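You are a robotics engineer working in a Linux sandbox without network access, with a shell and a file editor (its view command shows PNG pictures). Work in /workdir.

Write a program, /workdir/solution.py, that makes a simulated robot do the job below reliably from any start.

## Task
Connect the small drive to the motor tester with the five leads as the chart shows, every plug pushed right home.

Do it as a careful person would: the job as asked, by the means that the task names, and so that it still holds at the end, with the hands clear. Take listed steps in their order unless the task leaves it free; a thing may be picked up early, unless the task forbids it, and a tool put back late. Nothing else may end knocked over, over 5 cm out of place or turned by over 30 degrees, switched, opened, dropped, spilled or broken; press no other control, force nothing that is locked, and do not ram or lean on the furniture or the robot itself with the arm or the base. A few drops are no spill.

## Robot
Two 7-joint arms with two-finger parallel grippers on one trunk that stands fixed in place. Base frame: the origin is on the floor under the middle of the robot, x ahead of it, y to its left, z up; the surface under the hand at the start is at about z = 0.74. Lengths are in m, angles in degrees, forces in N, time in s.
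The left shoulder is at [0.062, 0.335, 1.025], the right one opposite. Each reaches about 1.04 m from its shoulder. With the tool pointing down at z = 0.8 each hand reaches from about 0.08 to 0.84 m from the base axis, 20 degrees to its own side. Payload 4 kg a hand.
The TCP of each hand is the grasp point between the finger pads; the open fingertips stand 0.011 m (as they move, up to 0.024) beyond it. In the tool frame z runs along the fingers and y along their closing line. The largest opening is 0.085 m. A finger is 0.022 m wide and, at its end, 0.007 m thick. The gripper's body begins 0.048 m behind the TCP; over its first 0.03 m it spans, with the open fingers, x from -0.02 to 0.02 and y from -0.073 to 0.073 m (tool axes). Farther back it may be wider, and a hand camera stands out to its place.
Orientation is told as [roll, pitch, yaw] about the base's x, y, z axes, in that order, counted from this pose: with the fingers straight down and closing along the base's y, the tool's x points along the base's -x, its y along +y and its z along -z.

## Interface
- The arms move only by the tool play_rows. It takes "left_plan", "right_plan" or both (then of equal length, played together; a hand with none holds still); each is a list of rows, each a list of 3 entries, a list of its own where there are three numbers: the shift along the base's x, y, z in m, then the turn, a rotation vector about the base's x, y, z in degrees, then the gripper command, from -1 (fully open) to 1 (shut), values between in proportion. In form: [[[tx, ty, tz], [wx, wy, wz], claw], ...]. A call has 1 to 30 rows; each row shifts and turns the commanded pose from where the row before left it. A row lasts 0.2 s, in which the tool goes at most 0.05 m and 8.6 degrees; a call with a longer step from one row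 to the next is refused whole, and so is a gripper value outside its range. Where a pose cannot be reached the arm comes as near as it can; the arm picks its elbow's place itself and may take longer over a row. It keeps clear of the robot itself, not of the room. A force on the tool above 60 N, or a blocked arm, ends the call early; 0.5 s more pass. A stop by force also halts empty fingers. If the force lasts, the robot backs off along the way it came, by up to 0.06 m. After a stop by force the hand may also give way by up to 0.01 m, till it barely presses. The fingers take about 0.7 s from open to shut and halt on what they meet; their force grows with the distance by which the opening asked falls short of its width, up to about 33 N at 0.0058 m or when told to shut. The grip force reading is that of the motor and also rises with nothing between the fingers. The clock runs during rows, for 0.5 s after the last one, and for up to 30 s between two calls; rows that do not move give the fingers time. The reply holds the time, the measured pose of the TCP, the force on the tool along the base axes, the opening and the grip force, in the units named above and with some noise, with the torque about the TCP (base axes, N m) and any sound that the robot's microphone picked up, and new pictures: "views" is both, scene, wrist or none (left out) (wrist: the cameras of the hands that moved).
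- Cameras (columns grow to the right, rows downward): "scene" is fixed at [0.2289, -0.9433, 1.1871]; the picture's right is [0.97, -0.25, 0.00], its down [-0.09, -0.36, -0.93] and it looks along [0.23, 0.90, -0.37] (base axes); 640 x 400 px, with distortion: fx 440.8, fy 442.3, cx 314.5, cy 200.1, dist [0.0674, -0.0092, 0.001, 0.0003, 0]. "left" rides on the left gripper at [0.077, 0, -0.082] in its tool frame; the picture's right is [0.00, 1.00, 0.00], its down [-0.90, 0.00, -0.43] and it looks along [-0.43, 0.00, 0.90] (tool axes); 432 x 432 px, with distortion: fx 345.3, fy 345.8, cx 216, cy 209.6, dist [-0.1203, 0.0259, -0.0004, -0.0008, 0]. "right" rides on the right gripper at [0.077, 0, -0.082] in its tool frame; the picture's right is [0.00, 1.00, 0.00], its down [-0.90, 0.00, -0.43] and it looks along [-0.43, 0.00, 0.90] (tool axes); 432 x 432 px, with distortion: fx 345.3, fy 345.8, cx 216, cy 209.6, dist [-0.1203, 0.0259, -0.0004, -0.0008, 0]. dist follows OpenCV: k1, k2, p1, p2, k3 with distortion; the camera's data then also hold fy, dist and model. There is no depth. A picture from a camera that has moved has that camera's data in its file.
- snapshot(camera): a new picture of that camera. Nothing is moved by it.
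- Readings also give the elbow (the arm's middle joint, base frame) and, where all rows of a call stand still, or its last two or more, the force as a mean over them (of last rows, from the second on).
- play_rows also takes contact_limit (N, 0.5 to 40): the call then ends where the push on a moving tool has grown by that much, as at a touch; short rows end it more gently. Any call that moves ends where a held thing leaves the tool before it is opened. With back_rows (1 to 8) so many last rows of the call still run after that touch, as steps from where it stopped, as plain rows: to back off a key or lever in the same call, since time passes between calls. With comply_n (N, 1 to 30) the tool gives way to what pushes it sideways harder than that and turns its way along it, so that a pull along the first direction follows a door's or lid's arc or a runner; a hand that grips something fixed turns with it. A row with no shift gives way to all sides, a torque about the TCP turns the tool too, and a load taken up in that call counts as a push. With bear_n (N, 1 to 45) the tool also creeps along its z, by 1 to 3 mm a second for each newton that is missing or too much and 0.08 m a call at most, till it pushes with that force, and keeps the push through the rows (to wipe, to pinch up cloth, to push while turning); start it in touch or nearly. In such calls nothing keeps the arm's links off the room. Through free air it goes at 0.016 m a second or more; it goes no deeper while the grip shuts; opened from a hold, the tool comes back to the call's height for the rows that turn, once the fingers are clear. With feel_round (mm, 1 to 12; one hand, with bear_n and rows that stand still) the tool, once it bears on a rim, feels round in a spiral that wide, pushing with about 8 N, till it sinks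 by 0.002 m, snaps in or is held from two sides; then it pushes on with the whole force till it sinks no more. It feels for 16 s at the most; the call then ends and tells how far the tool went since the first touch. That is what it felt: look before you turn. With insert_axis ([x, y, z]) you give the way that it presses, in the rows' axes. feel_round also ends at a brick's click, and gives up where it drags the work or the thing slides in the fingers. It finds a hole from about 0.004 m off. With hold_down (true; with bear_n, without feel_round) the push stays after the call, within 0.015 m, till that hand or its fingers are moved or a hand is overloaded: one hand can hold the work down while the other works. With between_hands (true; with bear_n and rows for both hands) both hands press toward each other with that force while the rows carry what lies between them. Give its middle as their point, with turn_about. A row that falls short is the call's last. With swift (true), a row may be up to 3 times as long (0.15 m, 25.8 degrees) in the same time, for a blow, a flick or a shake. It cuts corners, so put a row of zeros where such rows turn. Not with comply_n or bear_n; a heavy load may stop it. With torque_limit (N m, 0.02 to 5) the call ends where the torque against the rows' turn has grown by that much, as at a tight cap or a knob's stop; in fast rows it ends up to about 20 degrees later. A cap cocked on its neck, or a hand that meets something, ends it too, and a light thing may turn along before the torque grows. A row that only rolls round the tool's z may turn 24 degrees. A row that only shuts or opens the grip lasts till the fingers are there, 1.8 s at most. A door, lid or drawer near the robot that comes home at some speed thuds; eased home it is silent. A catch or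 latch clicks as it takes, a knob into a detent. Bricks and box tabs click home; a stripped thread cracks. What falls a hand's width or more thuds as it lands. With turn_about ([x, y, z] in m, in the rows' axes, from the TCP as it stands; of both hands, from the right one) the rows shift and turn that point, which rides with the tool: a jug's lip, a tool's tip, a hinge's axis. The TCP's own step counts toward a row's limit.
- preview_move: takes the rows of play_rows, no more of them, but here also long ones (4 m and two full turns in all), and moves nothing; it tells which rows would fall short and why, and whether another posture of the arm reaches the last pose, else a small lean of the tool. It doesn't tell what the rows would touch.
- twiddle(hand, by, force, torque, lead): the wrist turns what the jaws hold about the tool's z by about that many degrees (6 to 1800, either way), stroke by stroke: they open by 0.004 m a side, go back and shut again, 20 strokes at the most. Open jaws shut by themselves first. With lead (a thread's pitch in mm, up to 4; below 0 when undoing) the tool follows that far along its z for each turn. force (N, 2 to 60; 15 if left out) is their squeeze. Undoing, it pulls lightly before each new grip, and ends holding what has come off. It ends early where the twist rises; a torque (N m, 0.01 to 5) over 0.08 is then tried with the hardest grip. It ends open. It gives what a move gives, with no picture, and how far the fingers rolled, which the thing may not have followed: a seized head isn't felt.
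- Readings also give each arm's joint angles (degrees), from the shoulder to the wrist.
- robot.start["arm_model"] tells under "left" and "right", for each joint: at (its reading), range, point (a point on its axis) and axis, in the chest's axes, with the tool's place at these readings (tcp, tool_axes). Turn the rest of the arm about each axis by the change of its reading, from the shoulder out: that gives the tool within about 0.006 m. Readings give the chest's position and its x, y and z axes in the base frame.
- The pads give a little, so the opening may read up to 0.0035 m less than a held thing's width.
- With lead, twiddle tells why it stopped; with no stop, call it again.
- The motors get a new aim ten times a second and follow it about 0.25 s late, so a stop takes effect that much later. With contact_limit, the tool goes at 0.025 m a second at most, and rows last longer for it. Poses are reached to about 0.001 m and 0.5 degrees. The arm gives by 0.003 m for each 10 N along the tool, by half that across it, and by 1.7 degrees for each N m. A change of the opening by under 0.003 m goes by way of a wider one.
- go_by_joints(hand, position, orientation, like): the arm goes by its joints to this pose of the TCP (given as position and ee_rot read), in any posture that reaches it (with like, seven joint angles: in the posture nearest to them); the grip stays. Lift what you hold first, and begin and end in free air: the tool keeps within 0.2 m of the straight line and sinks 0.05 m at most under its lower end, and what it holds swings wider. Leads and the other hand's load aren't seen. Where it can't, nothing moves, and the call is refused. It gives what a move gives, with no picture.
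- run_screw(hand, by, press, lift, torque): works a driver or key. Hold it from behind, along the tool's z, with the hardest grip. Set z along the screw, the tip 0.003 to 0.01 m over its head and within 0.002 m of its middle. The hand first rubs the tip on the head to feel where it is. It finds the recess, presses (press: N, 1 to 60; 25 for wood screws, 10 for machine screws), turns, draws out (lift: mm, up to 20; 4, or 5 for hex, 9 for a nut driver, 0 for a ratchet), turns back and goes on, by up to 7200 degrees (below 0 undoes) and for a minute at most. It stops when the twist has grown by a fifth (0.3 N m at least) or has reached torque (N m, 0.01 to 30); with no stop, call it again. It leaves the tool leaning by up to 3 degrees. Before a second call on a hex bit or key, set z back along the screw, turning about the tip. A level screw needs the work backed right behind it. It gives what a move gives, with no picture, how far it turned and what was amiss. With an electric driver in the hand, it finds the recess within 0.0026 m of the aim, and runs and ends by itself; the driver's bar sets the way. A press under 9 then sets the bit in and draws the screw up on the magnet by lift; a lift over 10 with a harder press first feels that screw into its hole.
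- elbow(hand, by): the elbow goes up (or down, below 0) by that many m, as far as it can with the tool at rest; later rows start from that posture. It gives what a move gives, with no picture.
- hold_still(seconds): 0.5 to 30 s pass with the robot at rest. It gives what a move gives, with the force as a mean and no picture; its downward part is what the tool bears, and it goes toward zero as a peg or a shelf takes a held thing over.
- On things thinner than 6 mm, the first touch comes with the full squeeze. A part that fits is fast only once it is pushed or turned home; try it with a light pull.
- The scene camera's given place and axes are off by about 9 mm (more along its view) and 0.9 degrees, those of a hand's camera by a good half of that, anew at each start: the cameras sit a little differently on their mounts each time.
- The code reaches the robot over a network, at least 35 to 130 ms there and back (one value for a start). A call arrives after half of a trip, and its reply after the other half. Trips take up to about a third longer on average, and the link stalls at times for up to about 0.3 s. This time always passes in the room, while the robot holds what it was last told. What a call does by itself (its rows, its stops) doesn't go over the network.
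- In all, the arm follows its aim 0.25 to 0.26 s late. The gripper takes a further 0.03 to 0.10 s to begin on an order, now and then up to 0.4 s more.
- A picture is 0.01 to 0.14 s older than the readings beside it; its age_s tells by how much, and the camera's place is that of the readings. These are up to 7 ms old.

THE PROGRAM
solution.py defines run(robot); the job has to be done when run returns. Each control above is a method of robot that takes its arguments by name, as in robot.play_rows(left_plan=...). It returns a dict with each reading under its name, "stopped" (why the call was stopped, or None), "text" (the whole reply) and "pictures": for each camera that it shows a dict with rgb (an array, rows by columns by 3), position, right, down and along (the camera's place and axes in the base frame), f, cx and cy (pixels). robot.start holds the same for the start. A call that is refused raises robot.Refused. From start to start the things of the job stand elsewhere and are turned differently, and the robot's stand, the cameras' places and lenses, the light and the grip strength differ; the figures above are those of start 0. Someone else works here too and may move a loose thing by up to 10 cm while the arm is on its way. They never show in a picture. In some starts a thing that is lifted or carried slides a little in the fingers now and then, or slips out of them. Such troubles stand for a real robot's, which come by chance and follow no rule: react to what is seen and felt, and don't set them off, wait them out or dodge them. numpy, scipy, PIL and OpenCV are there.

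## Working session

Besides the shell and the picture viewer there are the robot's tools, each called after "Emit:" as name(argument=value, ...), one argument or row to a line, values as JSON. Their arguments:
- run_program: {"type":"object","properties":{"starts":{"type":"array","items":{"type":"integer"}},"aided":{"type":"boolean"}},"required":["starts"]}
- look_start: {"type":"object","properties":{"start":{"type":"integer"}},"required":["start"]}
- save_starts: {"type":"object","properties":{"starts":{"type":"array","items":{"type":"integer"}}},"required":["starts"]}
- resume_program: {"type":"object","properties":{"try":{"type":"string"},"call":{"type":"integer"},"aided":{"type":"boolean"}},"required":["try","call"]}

Start 0 reads:
time_s: 0.0
left_position: [0.4505, 0.0924, 1.0927]
left_ee_rot: [0.0, 0.0, 0.0]
left_contact_force: [0.3, 0.5, -0.6]
left_moment: [0.01, -0.03, -0.02]
left_width: 0.0853
left_grip_force: 0.1
left_joint angles: [16.6, 21.6, -22.7, 72.8, 8.2, 87.1, 141.7]
left_elbow: [0.2079, 0.289, 1.4154]
right_position: [0.4593, -0.2906, 1.0291]
right_ee_rot: [0.0, 0.0, 0.0]
right_contact_force: [-0.3, 0.5, -0.4]
right_moment: [0.0, 0.0, 0.03]
right_width: 0.0854
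right_grip_force: 0.0
right_joint angles: [-42.4, 33.0, -77.7, 92.0, 32.5, 81.6, 141.7]
right_elbow: [0.2177, -0.4863, 1.3819]
chest position: [0.0, 0.0002, 1.0247]
chest axes: [[1.0, 0.0004, 0.0], [-0.0004, 1.0, 0.0], [0.0, 0.0, 1.0]]
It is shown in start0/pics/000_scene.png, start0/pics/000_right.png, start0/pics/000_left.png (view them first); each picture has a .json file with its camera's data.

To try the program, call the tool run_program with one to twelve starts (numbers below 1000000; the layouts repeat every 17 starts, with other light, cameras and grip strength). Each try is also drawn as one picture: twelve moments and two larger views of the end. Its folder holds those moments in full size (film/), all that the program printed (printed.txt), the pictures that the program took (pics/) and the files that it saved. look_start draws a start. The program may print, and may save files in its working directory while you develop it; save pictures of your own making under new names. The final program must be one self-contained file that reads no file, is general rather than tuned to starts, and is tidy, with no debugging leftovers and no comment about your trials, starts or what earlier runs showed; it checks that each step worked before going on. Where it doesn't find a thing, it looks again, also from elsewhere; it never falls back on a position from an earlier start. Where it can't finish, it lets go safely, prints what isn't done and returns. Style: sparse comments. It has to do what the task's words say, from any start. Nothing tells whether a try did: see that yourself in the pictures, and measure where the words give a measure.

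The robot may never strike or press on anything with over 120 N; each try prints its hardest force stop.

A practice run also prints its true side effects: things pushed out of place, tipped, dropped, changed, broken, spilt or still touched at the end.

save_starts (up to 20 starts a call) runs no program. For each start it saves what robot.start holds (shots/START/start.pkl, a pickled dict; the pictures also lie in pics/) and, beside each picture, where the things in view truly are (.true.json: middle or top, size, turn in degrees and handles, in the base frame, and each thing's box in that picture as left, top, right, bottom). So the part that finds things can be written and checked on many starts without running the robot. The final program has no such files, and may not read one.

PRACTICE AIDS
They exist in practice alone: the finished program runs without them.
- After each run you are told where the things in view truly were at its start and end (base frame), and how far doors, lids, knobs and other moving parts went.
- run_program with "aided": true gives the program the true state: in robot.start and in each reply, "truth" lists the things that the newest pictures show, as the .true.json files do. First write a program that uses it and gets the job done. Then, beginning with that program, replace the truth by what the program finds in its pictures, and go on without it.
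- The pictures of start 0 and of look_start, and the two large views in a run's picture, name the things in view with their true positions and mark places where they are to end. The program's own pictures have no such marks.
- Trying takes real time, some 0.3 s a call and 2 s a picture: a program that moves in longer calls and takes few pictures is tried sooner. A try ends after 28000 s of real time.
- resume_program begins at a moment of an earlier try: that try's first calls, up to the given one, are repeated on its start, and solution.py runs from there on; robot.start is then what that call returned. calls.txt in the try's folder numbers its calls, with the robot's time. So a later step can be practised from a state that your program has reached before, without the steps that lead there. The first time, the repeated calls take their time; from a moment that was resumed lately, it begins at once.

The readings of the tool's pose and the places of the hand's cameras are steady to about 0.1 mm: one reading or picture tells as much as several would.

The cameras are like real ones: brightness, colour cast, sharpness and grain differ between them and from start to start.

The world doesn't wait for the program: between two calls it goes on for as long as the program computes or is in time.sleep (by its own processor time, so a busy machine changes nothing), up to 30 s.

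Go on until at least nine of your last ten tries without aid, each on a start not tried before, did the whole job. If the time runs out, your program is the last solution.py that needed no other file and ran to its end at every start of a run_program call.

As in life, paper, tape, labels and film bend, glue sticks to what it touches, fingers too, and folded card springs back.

```bash
cd /workdir; ls -laR . | head -50; cat start0/pics/*.json; nproc; free -g; python3 -c "import cv2, numpy, scipy; print(cv2.__version__, numpy.__version__, scipy.__version__)"
```

```text
.:
total 16
drwxr-xr-x  4 agent agent 4096 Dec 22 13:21 .
drwxr-xr-x 22 root  root  4096 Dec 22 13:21 ..
drwxr-xr-x  2 agent agent 4096 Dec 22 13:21 pics
drwxr-xr-x  3 agent agent 4096 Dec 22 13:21 start0

./pics:
total 8
drwxr-xr-x 2 agent agent 4096 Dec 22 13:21 .
drwxr-xr-x 4 agent agent 4096 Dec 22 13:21 ..

./start0:
total 12
drwxr-xr-x 3 agent agent 4096 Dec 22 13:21 .
drwxr-xr-x 4 agent agent 4096 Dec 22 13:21 ..
drwxr-xr-x 2 agent agent 4096 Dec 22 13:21 pics

./start0/pics:
total 816
drwxr-xr-x 2 agent agent   4096 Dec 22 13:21 .
drwxr-xr-x 3 agent agent   4096 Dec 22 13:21 ..
-rw-r--r-- 1 agent agent    275 Jan  1  1970 000_left.json
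-rw-r--r-- 1 agent agent 232501 Jan  1  1970 000_left.png
-rw-r--r-- 1 agent agent    278 Jan  1  1970 000_right.json
-rw-r--r-- 1 agent agent 237000 Jan  1  1970 000_right.png
-rw-r--r-- 1 agent agent    276 Jan  1  1970 000_scene.json
-rw-r--r-- 1 agent agent 342943 Jan  1  1970 000_scene.png
{"position": [0.3737, 0.0924, 1.1749], "right": [-0.0006, 1.0, -0.0008], "down": [0.902, 0.0008, 0.4318], "along": [0.4318, -0.0003, -0.902], "f": 345.3, "cx": 216.0, "cy": 209.6, "fy": 345.8, "dist": [-0.1203, 0.0259, -0.0004, -0.0008, 0], "model": "radial", "age_s": 0.121}{"position": [0.3816, -0.2903, 1.1108], "right": [-0.0003, 1.0, -0.0004], "down": [0.9015, 0.0003, 0.4326], "along": [0.4326, -0.0002, -0.9015], "f": 345.3, "cx": 216.0, "cy": 209.6, "fy": 345.8, "dist": [-0.1203, 0.0259, -0.0004, -0.0008, 0], "model": "radial", "age_s": 0.101}{"position": [0.2289, -0.9433, 1.1871], "right": [0.9681, -0.2506, 0.0], "down": [-0.0925, -0.3574, -0.9294], "along": [0.2329, 0.8997, -0.3692], "f": 440.8, "cx": 314.5, "cy": 200.1, "fy": 442.3, "dist": [0.0674, -0.0092, 0.001, 0.0003, 0], "model": "radial", "age_s": 0.112}2
               total        used        free      shared  buff/cache   available
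Mem:               3           0           3           0           0           3
Swap:              0           0           0
4.12.0 2.3.5 1.16.1
```

View /workdir/start0/pics/000_scene.png

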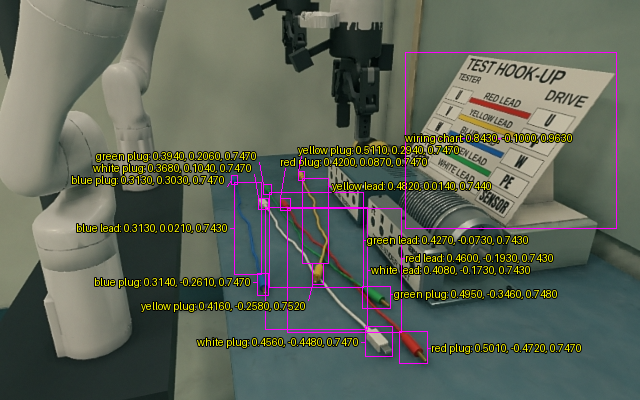

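View /workdir/start0/pics/000_right.png

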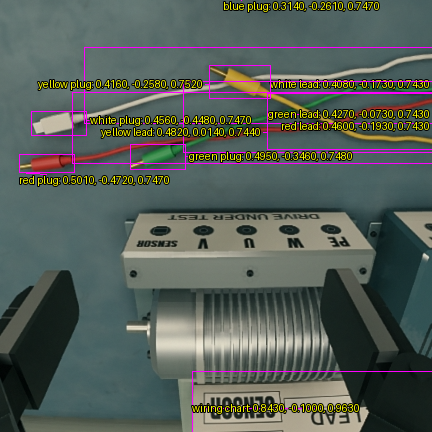

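View /workdir/start0/pics/000_left.png

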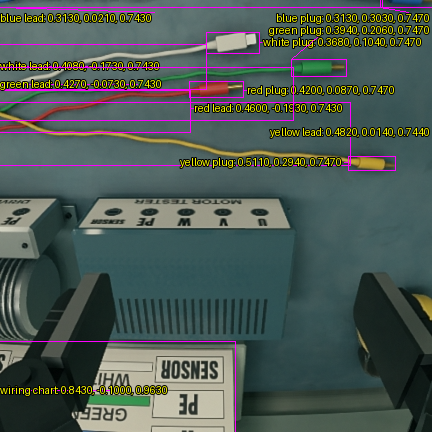

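Emit:
save_starts(
  starts=[0,1,2,3,4,5,6,7,8,9,10,11,12,13,14,15,16],
)

```text
shots/0: start.pkl, pics/000_scene.true.json, pics/000_right.true.json, pics/000_left.true.json
shots/1: start.pkl, pics/000_scene.true.json, pics/000_right.true.json, pics/000_left.true.json
shots/2: start.pkl, pics/000_scene.true.json, pics/000_right.true.json, pics/000_left.true.json
shots/3: start.pkl, pics/000_scene.true.json, pics/000_right.true.json, pics/000_left.true.json
shots/4: start.pkl, pics/000_scene.true.json, pics/000_right.true.json, pics/000_left.true.json
shots/5: start.pkl, pics/000_scene.true.json, pics/000_right.true.json, pics/000_left.true.json
shots/6: start.pkl, pics/000_scene.true.json, pics/000_right.true.json, pics/000_left.true.json
shots/7: start.pkl, pics/000_scene.true.json, pics/000_right.true.json, pics/000_left.true.json
shots/8: start.pkl, pics/000_scene.true.json, pics/000_right.true.json, pics/000_left.true.json
shots/9: start.pkl, pics/000_scene.true.json, pics/000_right.true.json, pics/000_left.true.json
shots/10: start.pkl, pics/000_scene.true.json, pics/000_right.true.json, pics/000_left.true.json
shots/11: start.pkl, pics/000_scene.true.json, pics/000_right.true.json, pics/000_left.true.json
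shots/12: start.pkl, pics/000_scene.true.json, pics/000_right.true.json, pics/000_left.true.json
shots/13: start.pkl, pics/000_scene.true.json, pics/000_right.true.json, pics/000_left.true.json
shots/14: start.pkl, pics/000_scene.true.json, pics/000_right.true.json, pics/000_left.true.json
shots/15: start.pkl, pics/000_scene.true.json, pics/000_right.true.json, pics/000_left.true.json
shots/16: start.pkl, pics/000_scene.true.json, pics/000_right.true.json, pics/000_left.true.json
```

```bash
cd /workdir; ls -R shots/0; cat shots/0/pics/000_scene.true.json; echo; cat shots/0/pics/000_right.true.json; echo; python3 -c "
import pickle
d=pickle.load(open('shots/0/start.pkl','rb'))
for k,v in d.items():
    if k=='pictures':
        for c,p in v.items(): print(c,{a:(b if a!='rgb' else b.shape) for a,b in p.items()})
    else: print(k,':',v)
"
```

```text
shots/0:
pics
start.pkl

shots/0/pics:
000_left.json
000_left.png
000_left.true.json
000_right.json
000_right.png
000_right.true.json
000_scene.json
000_scene.png
000_scene.true.json
{"time_s": 0.0, "things": [{"name": "blue lead", "centre": [0.313, 0.021, 0.743], "corners": [[0.313, 0.273, 0.747], [0.314, -0.231, 0.747], [0.314, -0.231, 0.747], [0.313, 0.273, 0.747]], "top_z": 0.747, "box": [234, 182, 261, 274]}, {"name": "blue plug", "centre": [0.313, 0.303, 0.747], "size": [0.015, 0.015, 0.064], "yaw": 0.0, "tilt": 90, "foot_top_z": [0.74, 0.755], "box": [231, 175, 237, 184]}, {"name": "blue plug", "centre": [0.314, -0.261, 0.747], "size": [0.015, 0.015, 0.064], "yaw": -180.0, "tilt": 90, "foot_top_z": [0.74, 0.755], "box": [257, 273, 268, 295]}, {"name": "white lead", "centre": [0.408, -0.173, 0.743], "corners": [[0.372, 0.077, 0.747], [0.45, -0.421, 0.747], [0.45, -0.421, 0.747], [0.372, 0.077, 0.747]], "top_z": 0.747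, "box": [265, 207, 367, 329]}, {"name": "white plug", "centre": [0.368, 0.104, 0.747], "size": [0.017, 0.015, 0.059], "yaw": 9.0, "tilt": 90, "foot_top_z": [0.74, 0.755], "box": [258, 198, 268, 209]}, {"name": "white plug", "centre": [0.456, -0.448, 0.747], "size": [0.017, 0.015, 0.059], "yaw": -169.0, "tilt": 90, "foot_top_z": [0.74, 0.755], "box": [365, 326, 392, 356]}, {"name": "red lead", "centre": [0.46, -0.193, 0.743], "corners": [[0.423, 0.057, 0.747], [0.497, -0.442, 0.747], [0.497, -0.442, 0.747], [0.423, 0.057, 0.747]], "top_z": 0.747, "box": [287, 208, 401, 332]}, {"name": "red plug", "centre": [0.42, 0.087, 0.747], "size": [0.015, 0.015, 0.064], "yaw": 6.0, "tilt": 90, "foot_top_z": [0.74, 0.755], "box": [280, 198, 290, 210]}, {"name": "red plug", "centre": [0.501, -0.472, 0.747], "size": [0.015, 0.015, 0.064], "yaw": -173.0, "tilt": 90, "foot_top_z": [0.74, 0.755], "box": [399, 331, 427, 363]}, {"name": "green lead", "centre": [0.427, -0.073, 0.743], "corners": [[0.396, 0.176, 0.747], [0.484, -0.318, 0.749], [0.484, -0.318, 0.749], [0.396, 0.176, 0.747]], "top_z": 0.749, "box": [269, 192, 363, 287]}, {"name": "green plug", "centre": [0.394, 0.206, 0.747], "size": [0.015, 0.015, 0.064], "yaw": 4.0, "tilt": 90, "foot_top_z": [0.74, 0.755], "box": [263, 184, 271, 194]}, {"name": "green plug", "centre": [0.495, -0.346, 0.748], "size": [0.015, 0.015, 0.064], "yaw": -159.0, "tilt": 88, "foot_top_z": [0.739, 0.757], "box": [362, 286, 390, 308]}, {"name": "yellow lead", "centre": [0.482, 0.014, 0.744], "corners": [[0.428, -0.231, 0.752], [0.428, -0.231, 0.752], [0.509, 0.264, 0.747], [0.509, 0.264, 0.747]], "top_z": 0.752, "box": [302, 178, 328, 263]}, {"name": "yellow plug", "centre": [0.511, 0.294, 0.747], "size": [0.015, 0.015, 0.064], "yaw": -5.0, "tilt": 90, "foot_top_z":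 [0.74, 0.755], "box": [298, 171, 304, 180]}, {"name": "yellow plug", "centre": [0.416, -0.258, 0.752], "size": [0.015, 0.015, 0.064], "yaw": 156.0, "tilt": 90, "foot_top_z": [0.744, 0.76], "box": [312, 263, 323, 284]}, {"name": "wiring chart", "centre": [0.843, -0.1, 0.963], "size": [0.42, 0.178, 0.265], "yaw": -90.0, "tilt": 0, "foot_top_z": [0.83, 1.095], "box": [405, 52, 616, 228]}]}
{"time_s": 0.0, "things": [{"name": "blue lead", "centre": [0.313, 0.021, 0.743], "corners": [[0.313, 0.273, 0.747], [0.314, -0.231, 0.747], [0.314, -0.231, 0.747], [0.313, 0.273, 0.747]], "top_z": 0.747}, {"name": "blue plug", "centre": [0.313, 0.303, 0.747], "size": [0.015, 0.015, 0.064], "yaw": 0.0, "tilt": 90, "foot_top_z": [0.74, 0.755]}, {"name": "blue plug", "centre": [0.314, -0.261, 0.747], "size": [0.015, 0.015, 0.064], "yaw": -180.0, "tilt": 90, "foot_top_z": [0.74, 0.755], "box": [223, -26, 260, -24]}, {"name": "white lead", "centre": [0.408, -0.173, 0.743], "corners": [[0.372, 0.077, 0.747], [0.45, -0.421, 0.747], [0.45, -0.421, 0.747], [0.372, 0.077, 0.747]], "top_z": 0.747, "box": [84, 47, 449, 123]}, {"name": "white plug", "centre": [0.368, 0.104, 0.747], "size": [0.017, 0.015, 0.059], "yaw": 9.0, "tilt": 90, "foot_top_z": [0.74, 0.755]}, {"name": "white plug", "centre": [0.456, -0.448, 0.747], "size": [0.017, 0.015, 0.059], "yaw": -169.0, "tilt": 90, "foot_top_z": [0.74, 0.755], "box": [31, 111, 86, 135]}, {"name": "red lead", "centre": [0.46, -0.193, 0.743], "corners": [[0.423, 0.057, 0.747], [0.497, -0.442, 0.747], [0.497, -0.442, 0.747], [0.423, 0.057, 0.747]], "top_z": 0.747, "box": [72, 92, 450, 163]}, {"name": "red plug", "centre": [0.42, 0.087, 0.747], "size": [0.015, 0.015, 0.064], "yaw": 6.0, "tilt": 90, "foot_top_z": [0.74, 0.755]}, {"name": "red plug", "centre":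 [0.501, -0.472, 0.747], "size": [0.015, 0.015, 0.064], "yaw": -173.0, "tilt": 90, "foot_top_z": [0.74, 0.755], "box": [19, 154, 74, 172]}, {"name": "green lead", "centre": [0.427, -0.073, 0.743], "corners": [[0.396, 0.176, 0.747], [0.484, -0.318, 0.749], [0.484, -0.318, 0.749], [0.396, 0.176, 0.747]], "top_z": 0.749, "box": [183, 81, 450, 152]}, {"name": "green plug", "centre": [0.394, 0.206, 0.747], "size": [0.015, 0.015, 0.064], "yaw": 4.0, "tilt": 90, "foot_top_z": [0.74, 0.755]}, {"name": "green plug", "centre": [0.495, -0.346, 0.748], "size": [0.015, 0.015, 0.064], "yaw": -159.0, "tilt": 88, "foot_top_z": [0.739, 0.757], "box": [130, 144, 185, 169]}, {"name": "yellow lead", "centre": [0.482, 0.014, 0.744], "corners": [[0.428, -0.231, 0.752], [0.428, -0.231, 0.752], [0.509, 0.264, 0.747], [0.509, 0.264, 0.747]], "top_z": 0.752, "box": [267, 93, 450, 149]}, {"name": "yellow plug", "centre": [0.511, 0.294, 0.747], "size": [0.015, 0.015, 0.064], "yaw": -5.0, "tilt": 90, "foot_top_z": [0.74, 0.755]}, {"name": "yellow plug", "centre": [0.416, -0.258, 0.752], "size": [0.015, 0.015, 0.064], "yaw": 156.0, "tilt": 90, "foot_top_z": [0.744, 0.76], "box": [209, 65, 270, 98]}, {"name": "wiring chart", "centre": [0.843, -0.1, 0.963], "size": [0.42, 0.178, 0.265], "yaw": -90.0, "tilt": 0, "foot_top_z": [0.83, 1.095], "box": [192, 371, 445, 445]}]}
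stopped : None
text : time_s: 0.0
left_position: [0.4505, 0.0924, 1.0927]
left_ee_rot: [0.0, 0.0, 0.0]
left_contact_force: [0.3, 0.5, -0.6]
left_moment: [0.01, -0.03, -0.02]
left_width: 0.0853
left_grip_force: 0.1
left_joint angles: [16.6, 21.6, -22.7, 72.8, 8.2, 87.1, 141.7]
left_elbow: [0.2079, 0.289, 1.4154]
right_position: [0.4593, -0.2906, 1.0291]
right_ee_rot: [0.0, 0.0, 0.0]
right_contact_force: [-0.3, 0.5, -0.4]
right_moment: [0.0, 0.0, 0.03]
right_width: 0.0854
right_grip_force: 0.0
right_joint angles: [-42.4, 33.0, -77.7, 92.0, 32.5, 81.6, 141.7]
right_elbow: [0.2177, -0.4863, 1.3819]
chest position: [0.0, 0.0002, 1.0247]
chest axes: [[1.0, 0.0004, 0.0], [-0.0004, 1.0, 0.0], [0.0, 0.0, 1.0]]
time_s : 0.0
left_position : [0.4505, 0.0924, 1.0927]
left_ee_rot : [0.0, 0.0, 0.0]
left_contact_force : [0.3, 0.5, -0.6]
left_moment : [0.01, -0.03, -0.02]
left_width : 0.0853
left_grip_force : 0.1
left_joint angles : [16.6, 21.6, -22.7, 72.8, 8.2, 87.1, 141.7]
left_elbow : [0.2079, 0.289, 1.4154]
right_position : [0.4593, -0.2906, 1.0291]
right_ee_rot : [0.0, 0.0, 0.0]
right_contact_force : [-0.3, 0.5, -0.4]
right_moment : [0.0, 0.0, 0.03]
right_width : 0.0854
right_grip_force : 0.0
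right_joint angles : [-42.4, 33.0, -77.7, 92.0, 32.5, 81.6, 141.7]
right_elbow : [0.2177, -0.4863, 1.3819]
chest position : [0.0, 0.0002, 1.0247]
chest axes : [[1.0, 0.0004, 0.0], [-0.0004, 1.0, 0.0], [0.0, 0.0, 1.0]]
scene {'position': array([ 0.2289, -0.9433,  1.1871]), 'right': array([ 0.9681, -0.2506,  0.    ]), 'down': array([-0.0925, -0.3574, -0.9294]), 'along': array([ 0.2329,  0.8997, -0.3692]), 'f': 440.8, 'cx': 314.5, 'cy': 200.1, 'fy': 442.3, 'dist': array([ 0.0674, -0.0092,  0.001 ,  0.0003,  0.    ]), 'model': 'radial', 'age_s': 0.112, 'rgb': (400, 640, 3)}
right {'position': array([ 0.3816, -0.2903,  1.1108]), 'right': array([-3.e-04,  1.e+00, -4.e-04]), 'down': array([9.015e-01, 3.000e-04, 4.326e-01]), 'along': array([ 4.326e-01, -2.000e-04, -9.015e-01]), 'f': 345.3, 'cx': 216.0, 'cy': 209.6, 'fy': 345.8, 'dist': array([-0.1203,  0.0259, -0.0004, -0.0008,  0.    ]), 'model': 'radial', 'age_s': 0.101, 'rgb': (432, 432, 3)}
left {'position': array([0.3737, 0.0924, 1.1749]), 'right': array([-6.e-04,  1.e+00, -8.e-04]), 'down': array([9.020e-01, 8.000e-04, 4.318e-01]), 'along': array([ 4.318e-01, -3.000e-04, -9.020e-01]), 'f': 345.3, 'cx': 216.0, 'cy': 209.6, 'fy': 345.8, 'dist': array([-0.1203,  0.0259, -0.0004, -0.0008,  0.    ]), 'model': 'radial', 'age_s': 0.121, 'rgb': (432, 432, 3)}
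arm_model : {'left': {'at': [16.62, 21.63, -22.71, 72.79, 8.19, 87.15, 141.69], 'range': [[-175.0, 175.0], [-126.0, 126.0], [-175.0, 175.0], [2.0, 145.0], [-175.0, 175.0], [-117.0, 117.0], [-175.0, 175.0]], 'point': [[0.06, 0.33, -0.1284], [0.0615, 0.3351, 0.0], [0.1377, 0.3191, 0.1956], [0.2081, 0.2919, 0.392], [0.3676, 0.158, 0.3826], [0.4506, 0.0923, 0.3773], [0.4505, 0.0921, 0.2098]], 'axis': [[0.0, 0.0, -1.0], [0.286, 0.9582, 0.0], [0.3532, -0.1054, 0.9296], [0.6077, 0.7813, -0.1423], [0.784, -0.6188, -0.0498], [0.6196, 0.7849, 0.0], [-0.0001, 0.0001, -1.0]], 'slides': [False, False, False, False, False, False, False], 'tcp': [0.4504, 0.0921, 0.0678], 'tool_axes': [[-1.0, -0.0003, 0.0001], [-0.0003, 1.0, 0.0], [-0.0001, 0.0001, -1.0]]}, 'right': {'at': [-42.4, 32.96, -77.69, 92.05, 32.51, 81.58, 141.67], 'range': [[-175.0, 175.0], [-126.0, 126.0], [-175.0, 175.0], [2.0, 145.0], [-175.0, 175.0], [-117.0, 117.0], [-175.0, 175.0]], 'point': [[0.06, -0.33, -0.1284], [0.0564, -0.334, 0.0], [0.1366, -0.4159, 0.1765], [0.2182, -0.4885, 0.3564], [0.377, -0.3561, 0.3294], [0.4591, -0.291, 0.3139], [0.4591, -0.2908, 0.1465]], 'axis': [[0.0, 0.0, 1.0], [0.6743, 0.7384, 0.0], [-0.4018, 0.3669, -0.839], [-0.4615, 0.7102, 0.5316], [-0.7761, -0.6135, 0.1459], [-0.6201, 0.7845, -0.0002], [-0.0006, -0.0002, 1.0]], 'slides': [False, False, False, False, False, False, False], 'tcp': [0.4592, -0.2908, 0.0044], 'tool_axes': [[-1.0, 0.0001, -0.0006], [0.0001, 1.0, 0.0002], [0.0006, 0.0002, -1.0]]}}
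```

```bash
cd /workdir; mkdir -p dev; cat > dev/mont.py <<'E'
import pickle, numpy as np, cv2
for g,rng in enumerate([range(0,6),range(6,12),range(12,17)]):
    ims=[]
    for s in rng:
        d=pickle.load(open(f'shots/{s}/start.pkl','rb'))
        im=d['pictures']['scene']['rgb'].copy()
        cv2.putText(im,str(s),(10,30),0,1,(255,255,0),2)
        ims.append(im)
        print(s,d['left_position'],d['right_position'],d['pictures']['scene']['position'],d['pictures']['scene']['f'],d['chest position'],d['pictures']['left']['f'], im.shape, d['pictures']['left']['rgb'].shape)
    while len(ims)<6: ims.append(ims[0]*0)
    m=np.vstack([np.hstack(ims[i:i+2]) for i in (0,2,4)])
    cv2.imwrite(f'dev/scene{g}.png',m[...,::-1])
E
python3 dev/mont.py
```

```text
0 [0.4505, 0.0924, 1.0927] [0.4593, -0.2906, 1.0291] [ 0.2289 -0.9433  1.1871] 440.8 [0.0, 0.0002, 1.0247] 345.3 (400, 640, 3) (432, 432, 3)
1 [0.4226, 0.1816, 1.0883] [0.4423, -0.1258, 1.0538] [ 0.0993 -0.7798  1.2302] 444.0 [0.0, 0.0001, 1.0249] 345.3 (400, 640, 3) (432, 432, 3)
2 [0.4386, 0.1379, 1.066] [0.4389, -0.3204, 1.1168] [ 0.173  -0.8083  1.4853] 422.8 [-0.0, 0.0002, 1.0249] 345.3 (400, 640, 3) (432, 432, 3)
3 [0.4432, 0.1221, 1.093] [0.4634, -0.284, 1.0648] [ 0.0214 -0.8379  1.1244] 525.0 [0.0, 0.0002, 1.0249] 345.3 (400, 640, 3) (432, 432, 3)
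4 [0.4029, 0.2215, 1.1275] [0.4391, -0.1367, 1.1256] [-0.0047 -0.0066  1.7766] 492.2 [-0.0, -0.0, 1.0247] 345.3 (400, 640, 3) (432, 432, 3)
5 [0.5242, 0.1428, 1.0353] [0.4838, -0.2478, 1.059] [ 0.1653 -0.7631  1.4586] 429.7 [-0.0, 0.0001, 1.0246] 345.3 (400, 640, 3) (432, 432, 3)
6 [0.3857, 0.2499, 1.1241] [0.438, -0.1399, 1.0746] [-0.0042 -0.7267  1.099 ] 525.0 [0.0001, 0.0002, 1.0247] 345.3 (400, 640, 3) (432, 432, 3)
7 [0.4476, 0.1047, 1.0501] [0.4479, -0.3083, 1.108] [ 0.1369 -0.8456  1.2173] 497.5 [-0.0, -0.0001, 1.0249] 345.3 (400, 640, 3) (432, 432, 3)
8 [0.425, 0.1756, 1.1297] [0.4319, -0.1584, 1.0849] [-0.0575 -0.6752  1.1525] 525.0 [0.0, -0.0002, 1.0248] 345.3 (400, 640, 3) (432, 432, 3)
9 [0.3758, 0.0166, 1.1229] [0.4004, -0.3679, 1.0945] [ 0.1217 -0.8609  1.2354] 466.6 [-0.0001, -0.0002, 1.0249] 345.3 (400, 640, 3) (432, 432, 3)
10 [0.4331, 0.1549, 1.0925] [0.4998, -0.2139, 1.0495] [ 0.0948 -0.7433  1.0715] 517.6 [0.0001, -0.0, 1.0248] 345.3 (400, 640, 3) (432, 432, 3)
11 [0.5007, 0.2113, 1.0549] [0.488, -0.2393, 1.0624] [ 0.2335 -0.7531  1.4507] 452.5 [-0.0, 0.0, 1.0247] 345.3 (400, 640, 3) (432, 432, 3)
12 [0.4357, 0.147, 1.0746] [0.4629, -0.285, 1.0745] [ 0.2308 -0.9027  1.1769] 466.8 [0.0001, 0.0001, 1.0247] 345.3 (400, 640, 3) (432, 432, 3)
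13 [0.4921, 0.2301, 1.0386] [0.4304, -0.1619, 1.1087] [ 0.0282 -0.7228  1.2484] 476.3 [-0.0001, -0.0, 1.0248] 345.3 (400, 640, 3) (432, 432, 3)
14 [0.4945, 0.2253, 1.0502] [0.4283, -0.1674, 1.11] [ 0.053  -0.7133  1.4242] 474.9 [-0.0003, -0.0, 1.0246] 345.3 (400, 640, 3) (432, 432, 3)
15 [0.5235, 0.1462, 1.0247] [0.5314, -0.3951, 1.0469] [ 0.1579 -0.8177  1.0664] 508.5 [-0.0, -0.0001, 1.0248] 345.3 (400, 640, 3) (432, 432, 3)
16 [0.4268, 0.1713, 1.1284] [0.4285, -0.1671, 1.1304] [ 0.1033 -0.6389  1.4621] 424.7 [-0.0001, -0.0001, 1.0247] 345.3 (400, 640, 3) (432, 432, 3)
```

View /workdir/dev/scene0.png

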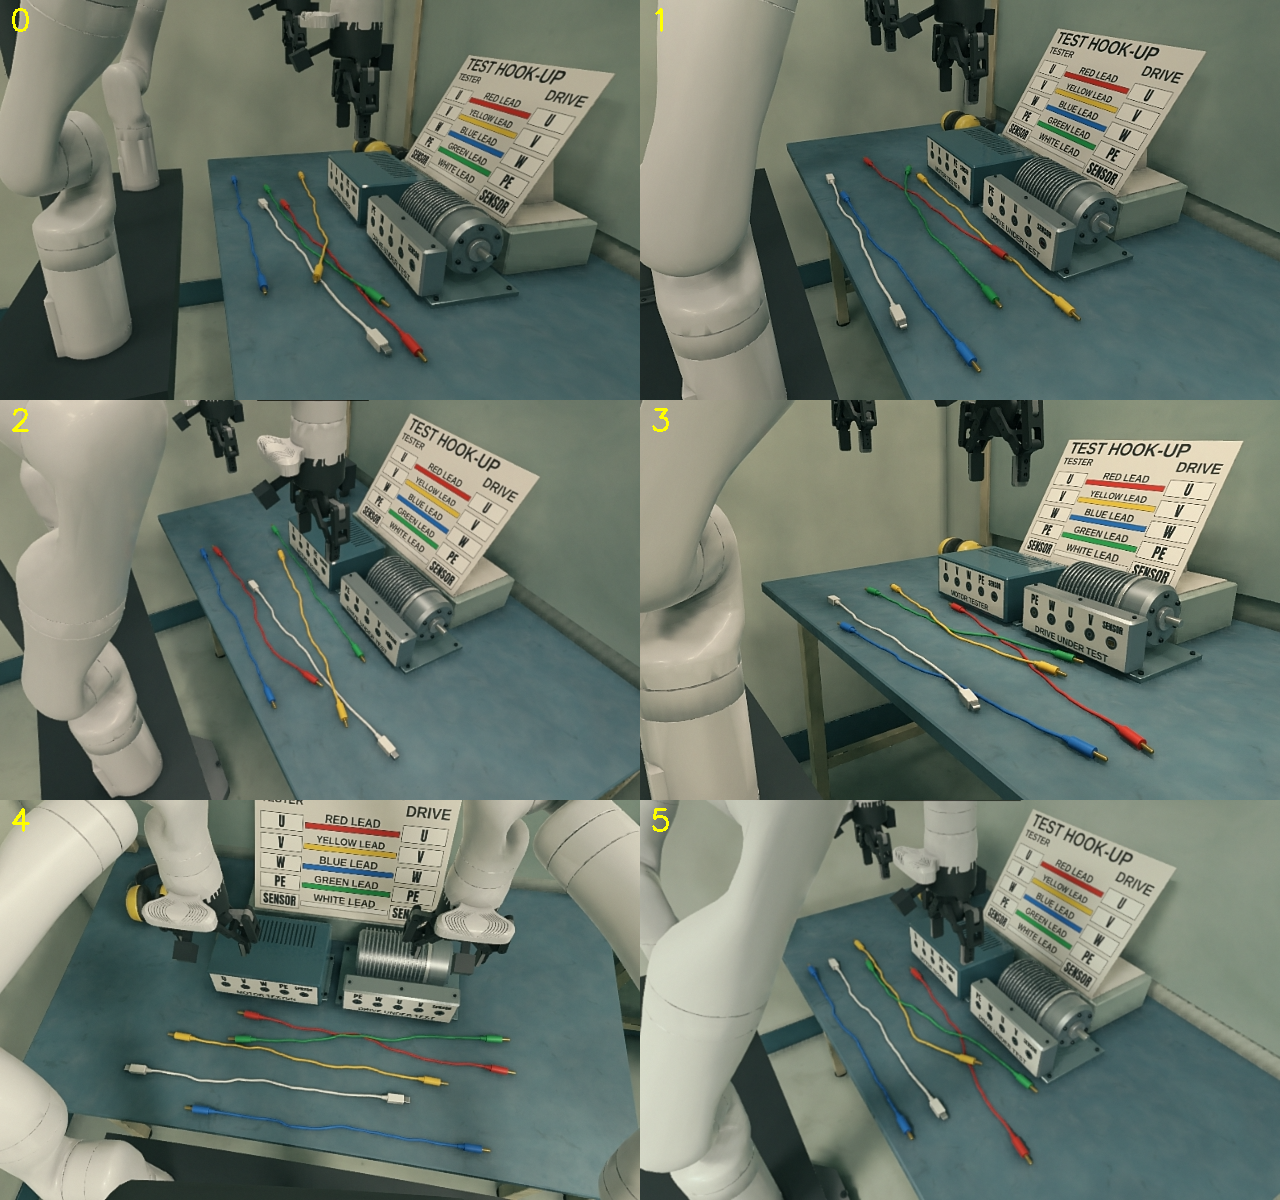

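View /workdir/dev/scene1.png

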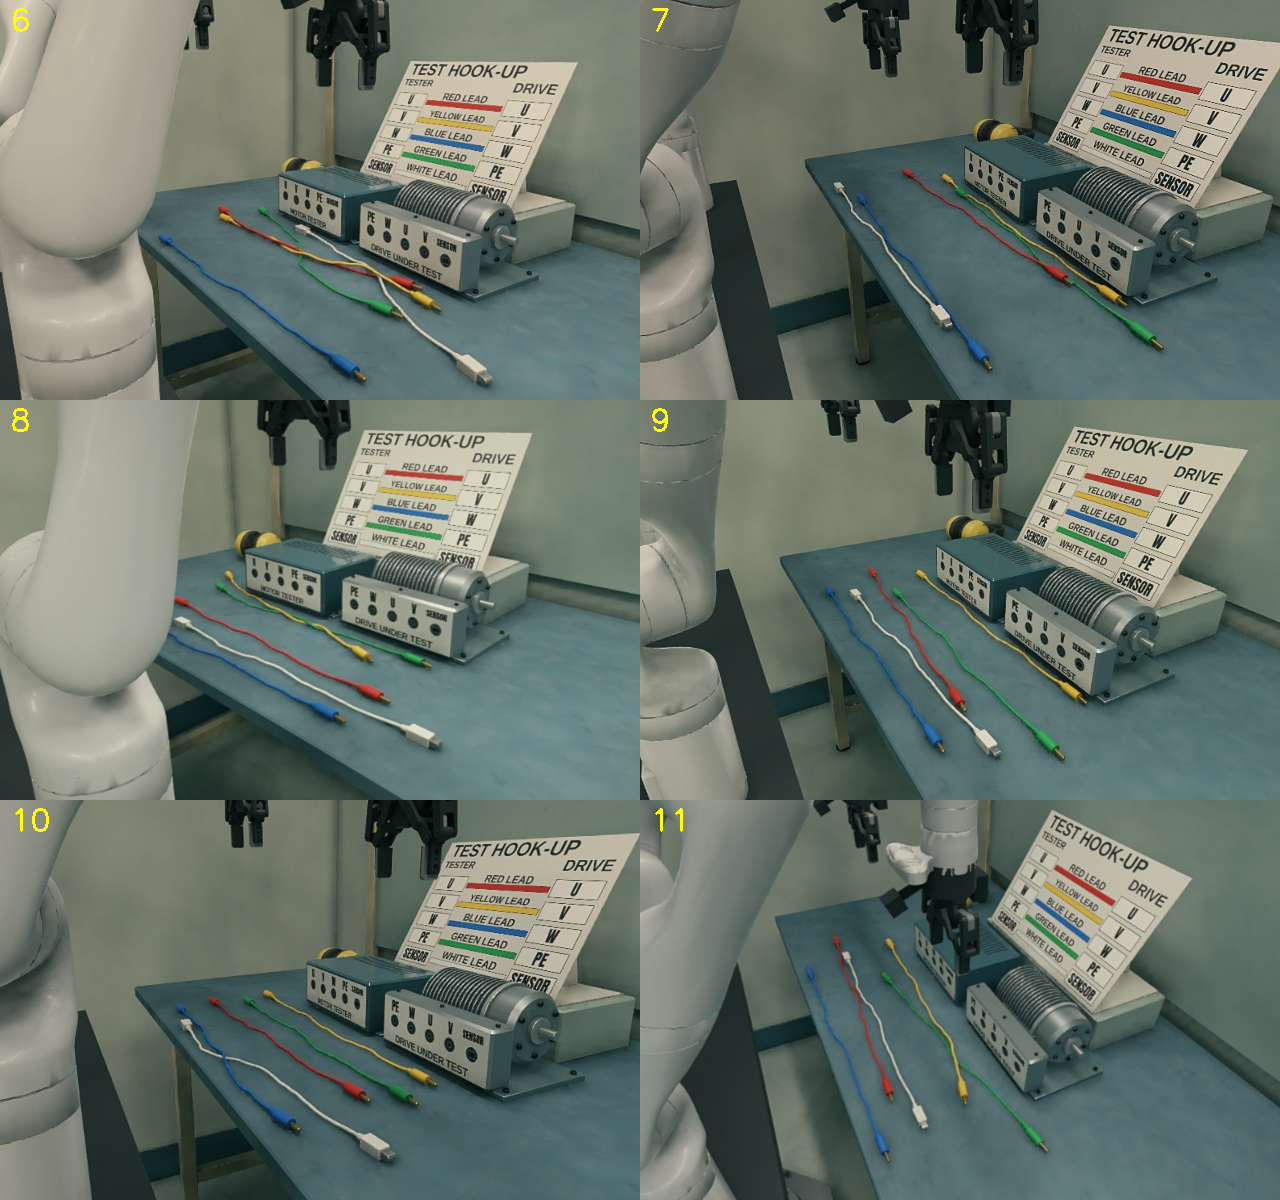

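View /workdir/dev/scene2.png

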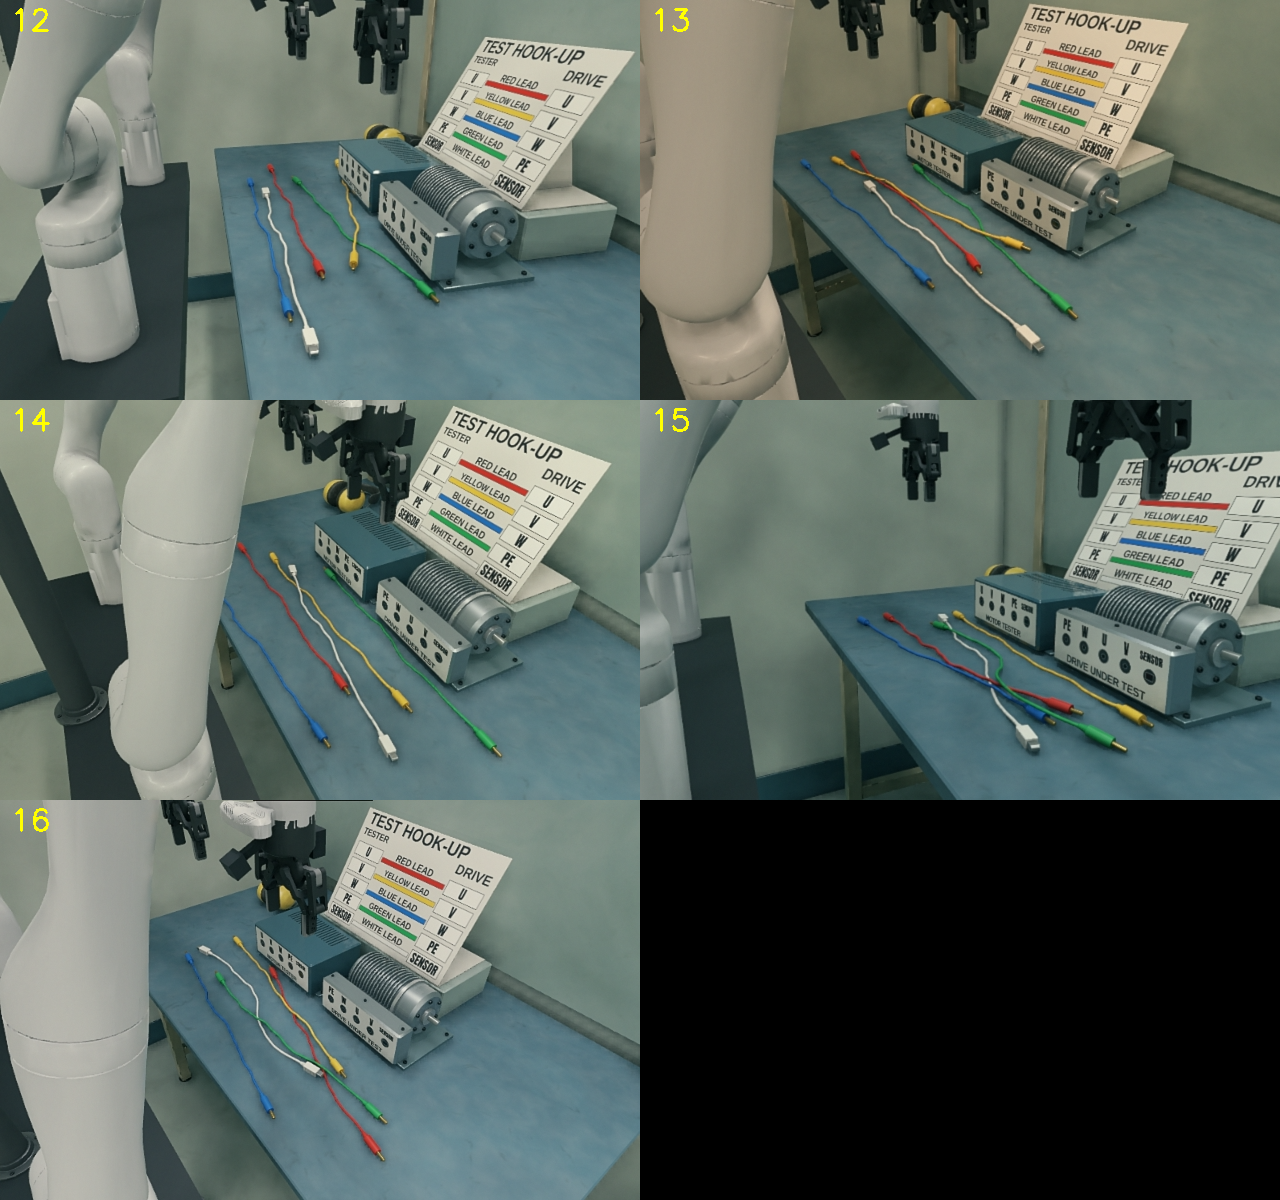

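```bash
cd /workdir; cat > dev/mont2.py <<'E'
import pickle, numpy as np, cv2, json
for g,rng in enumerate([range(0,6),range(6,12),range(12,17)]):
    ims=[]
    for s in rng:
        d=pickle.load(open(f'shots/{s}/start.pkl','rb'))
        im=np.hstack([d['pictures'][c]['rgb'][::-1,::-1] for c in ('left','right')]).copy()
        cv2.putText(im,str(s),(10,30),0,1,(255,255,0),2)
        ims.append(im)
        t=json.load(open(f'shots/{s}/pics/000_scene.true.json'))['things']
        print(s,' | '.join(f"{x['name'][0]} {x['centre'][0]:.2f},{x['centre'][1]:.2f},{x['centre'][2]:.3f} {x.get('yaw'):.0f}" for x in t if 'lead' not in x['name']))
    while len(ims)<6: ims.append(ims[0]*0)
    m=np.vstack([np.hstack(ims[i:i+2]) for i in (0,2,4)])
    cv2.imwrite(f'dev/wrist{g}.png',m[...,::-1])
E
python3 dev/mont2.py
```

```text
0 b 0.31,0.30,0.747 0 | b 0.31,-0.26,0.747 -180 | w 0.37,0.10,0.747 9 | w 0.46,-0.45,0.747 -169 | r 0.42,0.09,0.747 6 | r 0.50,-0.47,0.747 -173 | g 0.39,0.21,0.747 4 | g 0.49,-0.35,0.748 -159 | y 0.51,0.29,0.747 -5 | y 0.42,-0.26,0.752 156 | w 0.84,-0.10,0.963 -90
1 b 0.31,0.19,0.747 1 | b 0.34,-0.37,0.747 -177 | w 0.30,0.31,0.747 -3 | w 0.28,-0.25,0.747 178 | r 0.42,0.38,0.747 4 | r 0.52,-0.17,0.747 -171 | g 0.51,0.28,0.747 -28 | g 0.43,-0.27,0.747 179 | y 0.52,0.21,0.747 1 | y 0.53,-0.35,0.747 -179 | w 0.84,0.00,0.963 -90
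2 b 0.36,0.26,0.747 -3 | b 0.34,-0.30,0.747 177 | w 0.44,0.04,0.747 5 | w 0.49,-0.51,0.747 -174 | r 0.40,0.25,0.747 7 | r 0.43,-0.31,0.747 -159 | g 0.60,0.27,0.747 -4 | g 0.56,-0.29,0.747 176 | y 0.57,0.14,0.747 -12 | y 0.45,-0.41,0.748 166
3 b 0.39,0.09,0.747 8 | b 0.46,-0.47,0.747 -172 | w 0.43,0.27,0.747 1 | w 0.41,-0.29,0.748 168 | r 0.64,0.06,0.747 -2 | r 0.53,-0.49,0.747 170 | g 0.54,0.28,0.747 8 | g 0.64,-0.26,0.747 -167 | y 0.60,0.27,0.747 -6 | y 0.58,-0.28,0.748 -170
4 b 0.23,0.29,0.747 1 | b 0.24,-0.28,0.747 -179 | w 0.30,0.44,0.747 2 | w 0.32,-0.12,0.747 -178 | r 0.47,0.23,0.747 -5 | r 0.42,-0.33,0.747 176 | g 0.40,0.23,0.747 7 | g 0.49,-0.32,0.747 -175 | y 0.39,0.37,0.747 -2 | y 0.37,-0.19,0.747 178 | w 0.79,0.05,0.963 -90
5 b 0.34,0.24,0.747 -1 | b 0.33,-0.32,0.747 179 | w 0.40,0.24,0.747 0 | w 0.40,-0.32,0.747 -180 | r 0.57,0.08,0.747 -1 | r 0.49,-0.47,0.747 174 | g 0.48,0.18,0.747 -7 | g 0.59,-0.36,0.747 -173 | y 0.50,0.29,0.747 -178 | y 0.52,-0.25,0.753 30
6 b 0.32,0.29,0.747 2 | b 0.35,-0.28,0.747 -178 | w 0.58,0.18,0.747 3 | w 0.47,-0.36,0.747 169 | r 0.51,0.41,0.747 -5 | r 0.57,-0.14,0.748 -170 | g 0.58,0.35,0.747 -8 | g 0.48,-0.19,0.747 -170 | y 0.48,0.35,0.747 5 | y 0.55,-0.20,0.748 176
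7 b 0.40,0.19,0.747 0 | b 0.40,-0.37,0.747 180 | w 0.38,0.28,0.747 1 | w 0.39,-0.28,0.747 -179 | r 0.56,0.29,0.747 6 | r 0.61,-0.27,0.747 -174 | g 0.62,0.12,0.747 0 | g 0.62,-0.44,0.747 -180 | y 0.63,0.21,0.747 2 | y 0.65,-0.35,0.747 -178
8 b 0.40,0.33,0.747 0 | b 0.40,-0.23,0.747 180 | w 0.44,0.20,0.747 0 | w 0.45,-0.36,0.747 -180 | r 0.51,0.32,0.747 -2 | r 0.49,-0.25,0.747 178 | g 0.63,0.33,0.747 -13 | g 0.62,-0.23,0.747 177 | y 0.70,0.40,0.747 -24 | y 0.58,-0.15,0.748 164
9 b 0.35,0.19,0.747 0 | b 0.35,-0.38,0.747 180 | w 0.40,0.14,0.747 1 | w 0.41,-0.42,0.747 -179 | r 0.48,0.24,0.747 -6 | r 0.42,-0.32,0.747 174 | g 0.49,0.10,0.747 0 | g 0.49,-0.47,0.747 180 | y 0.59,0.17,0.747 1 | y 0.60,-0.40,0.747 -179
10 b 0.34,0.36,0.747 0 | b 0.34,-0.21,0.747 -171 | w 0.33,0.23,0.747 -4 | w 0.40,-0.31,0.747 -173 | r 0.42,0.38,0.747 3 | r 0.46,-0.18,0.747 -177 | g 0.49,0.34,0.747 1 | g 0.51,-0.22,0.747 -179 | y 0.56,0.38,0.747 1 | y 0.57,-0.18,0.747 -179
11 b 0.33,0.26,0.747 0 | b 0.33,-0.31,0.747 -180 | w 0.43,0.28,0.747 -2 | w 0.41,-0.28,0.747 178 | r 0.43,0.37,0.747 -6 | r 0.38,-0.20,0.747 175 | g 0.50,0.15,0.747 8 | g 0.58,-0.41,0.747 -174 | y 0.56,0.30,0.747 -3 | y 0.51,-0.26,0.748 163
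12 b 0.32,0.23,0.747 -1 | b 0.32,-0.33,0.747 179 | w 0.35,0.15,0.747 -2 | w 0.34,-0.41,0.747 178 | r 0.39,0.33,0.747 0 | r 0.39,-0.23,0.747 -180 | g 0.44,0.21,0.747 10 | g 0.55,-0.34,0.747 -173 | y 0.59,0.33,0.747 -12 | y 0.46,-0.22,0.748 160
13 b 0.38,0.39,0.747 -2 | b 0.37,-0.17,0.747 178 | w 0.45,0.18,0.747 -5 | w 0.41,-0.38,0.747 175 | r 0.51,0.37,0.747 -7 | r 0.46,-0.19,0.747 165 | g 0.59,0.20,0.747 -9 | g 0.50,-0.36,0.747 172 | y 0.46,0.36,0.747 9 | y 0.56,-0.19,0.748 -161
14 b 0.30,-0.26,0.747 -177 | w 0.47,0.22,0.748 -15 | w 0.39,-0.33,0.747 172 | r 0.39,0.39,0.747 0 | r 0.39,-0.17,0.747 180 | g 0.55,0.16,0.747 -1 | g 0.54,-0.40,0.747 179 | y 0.45,0.30,0.747 -6 | y 0.47,-0.26,0.747 -179 | w 0.84,0.00,0.963 -90
15 b 0.43,0.27,0.747 10 | b 0.52,-0.29,0.748 -175 | w 0.60,0.21,0.747 -10 | w 0.47,-0.34,0.747 168 | r 0.49,0.27,0.747 4 | r 0.56,-0.28,0.747 -159 | g 0.57,0.16,0.748 14 | g 0.55,-0.38,0.749 -151 | y 0.64,0.22,0.747 -1 | y 0.63,-0.34,0.747 179
16 b 0.44,0.37,0.747 -10 | b 0.34,-0.19,0.747 170 | w 0.49,0.37,0.747 15 | w 0.47,-0.17,0.747 -165 | r 0.59,0.17,0.747 -16 | r 0.45,-0.38,0.747 173 | g 0.47,0.23,0.747 -7 | g 0.50,-0.33,0.747 -178 | y 0.59,0.36,0.747 -7 | y 0.52,-0.20,0.747 172
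```

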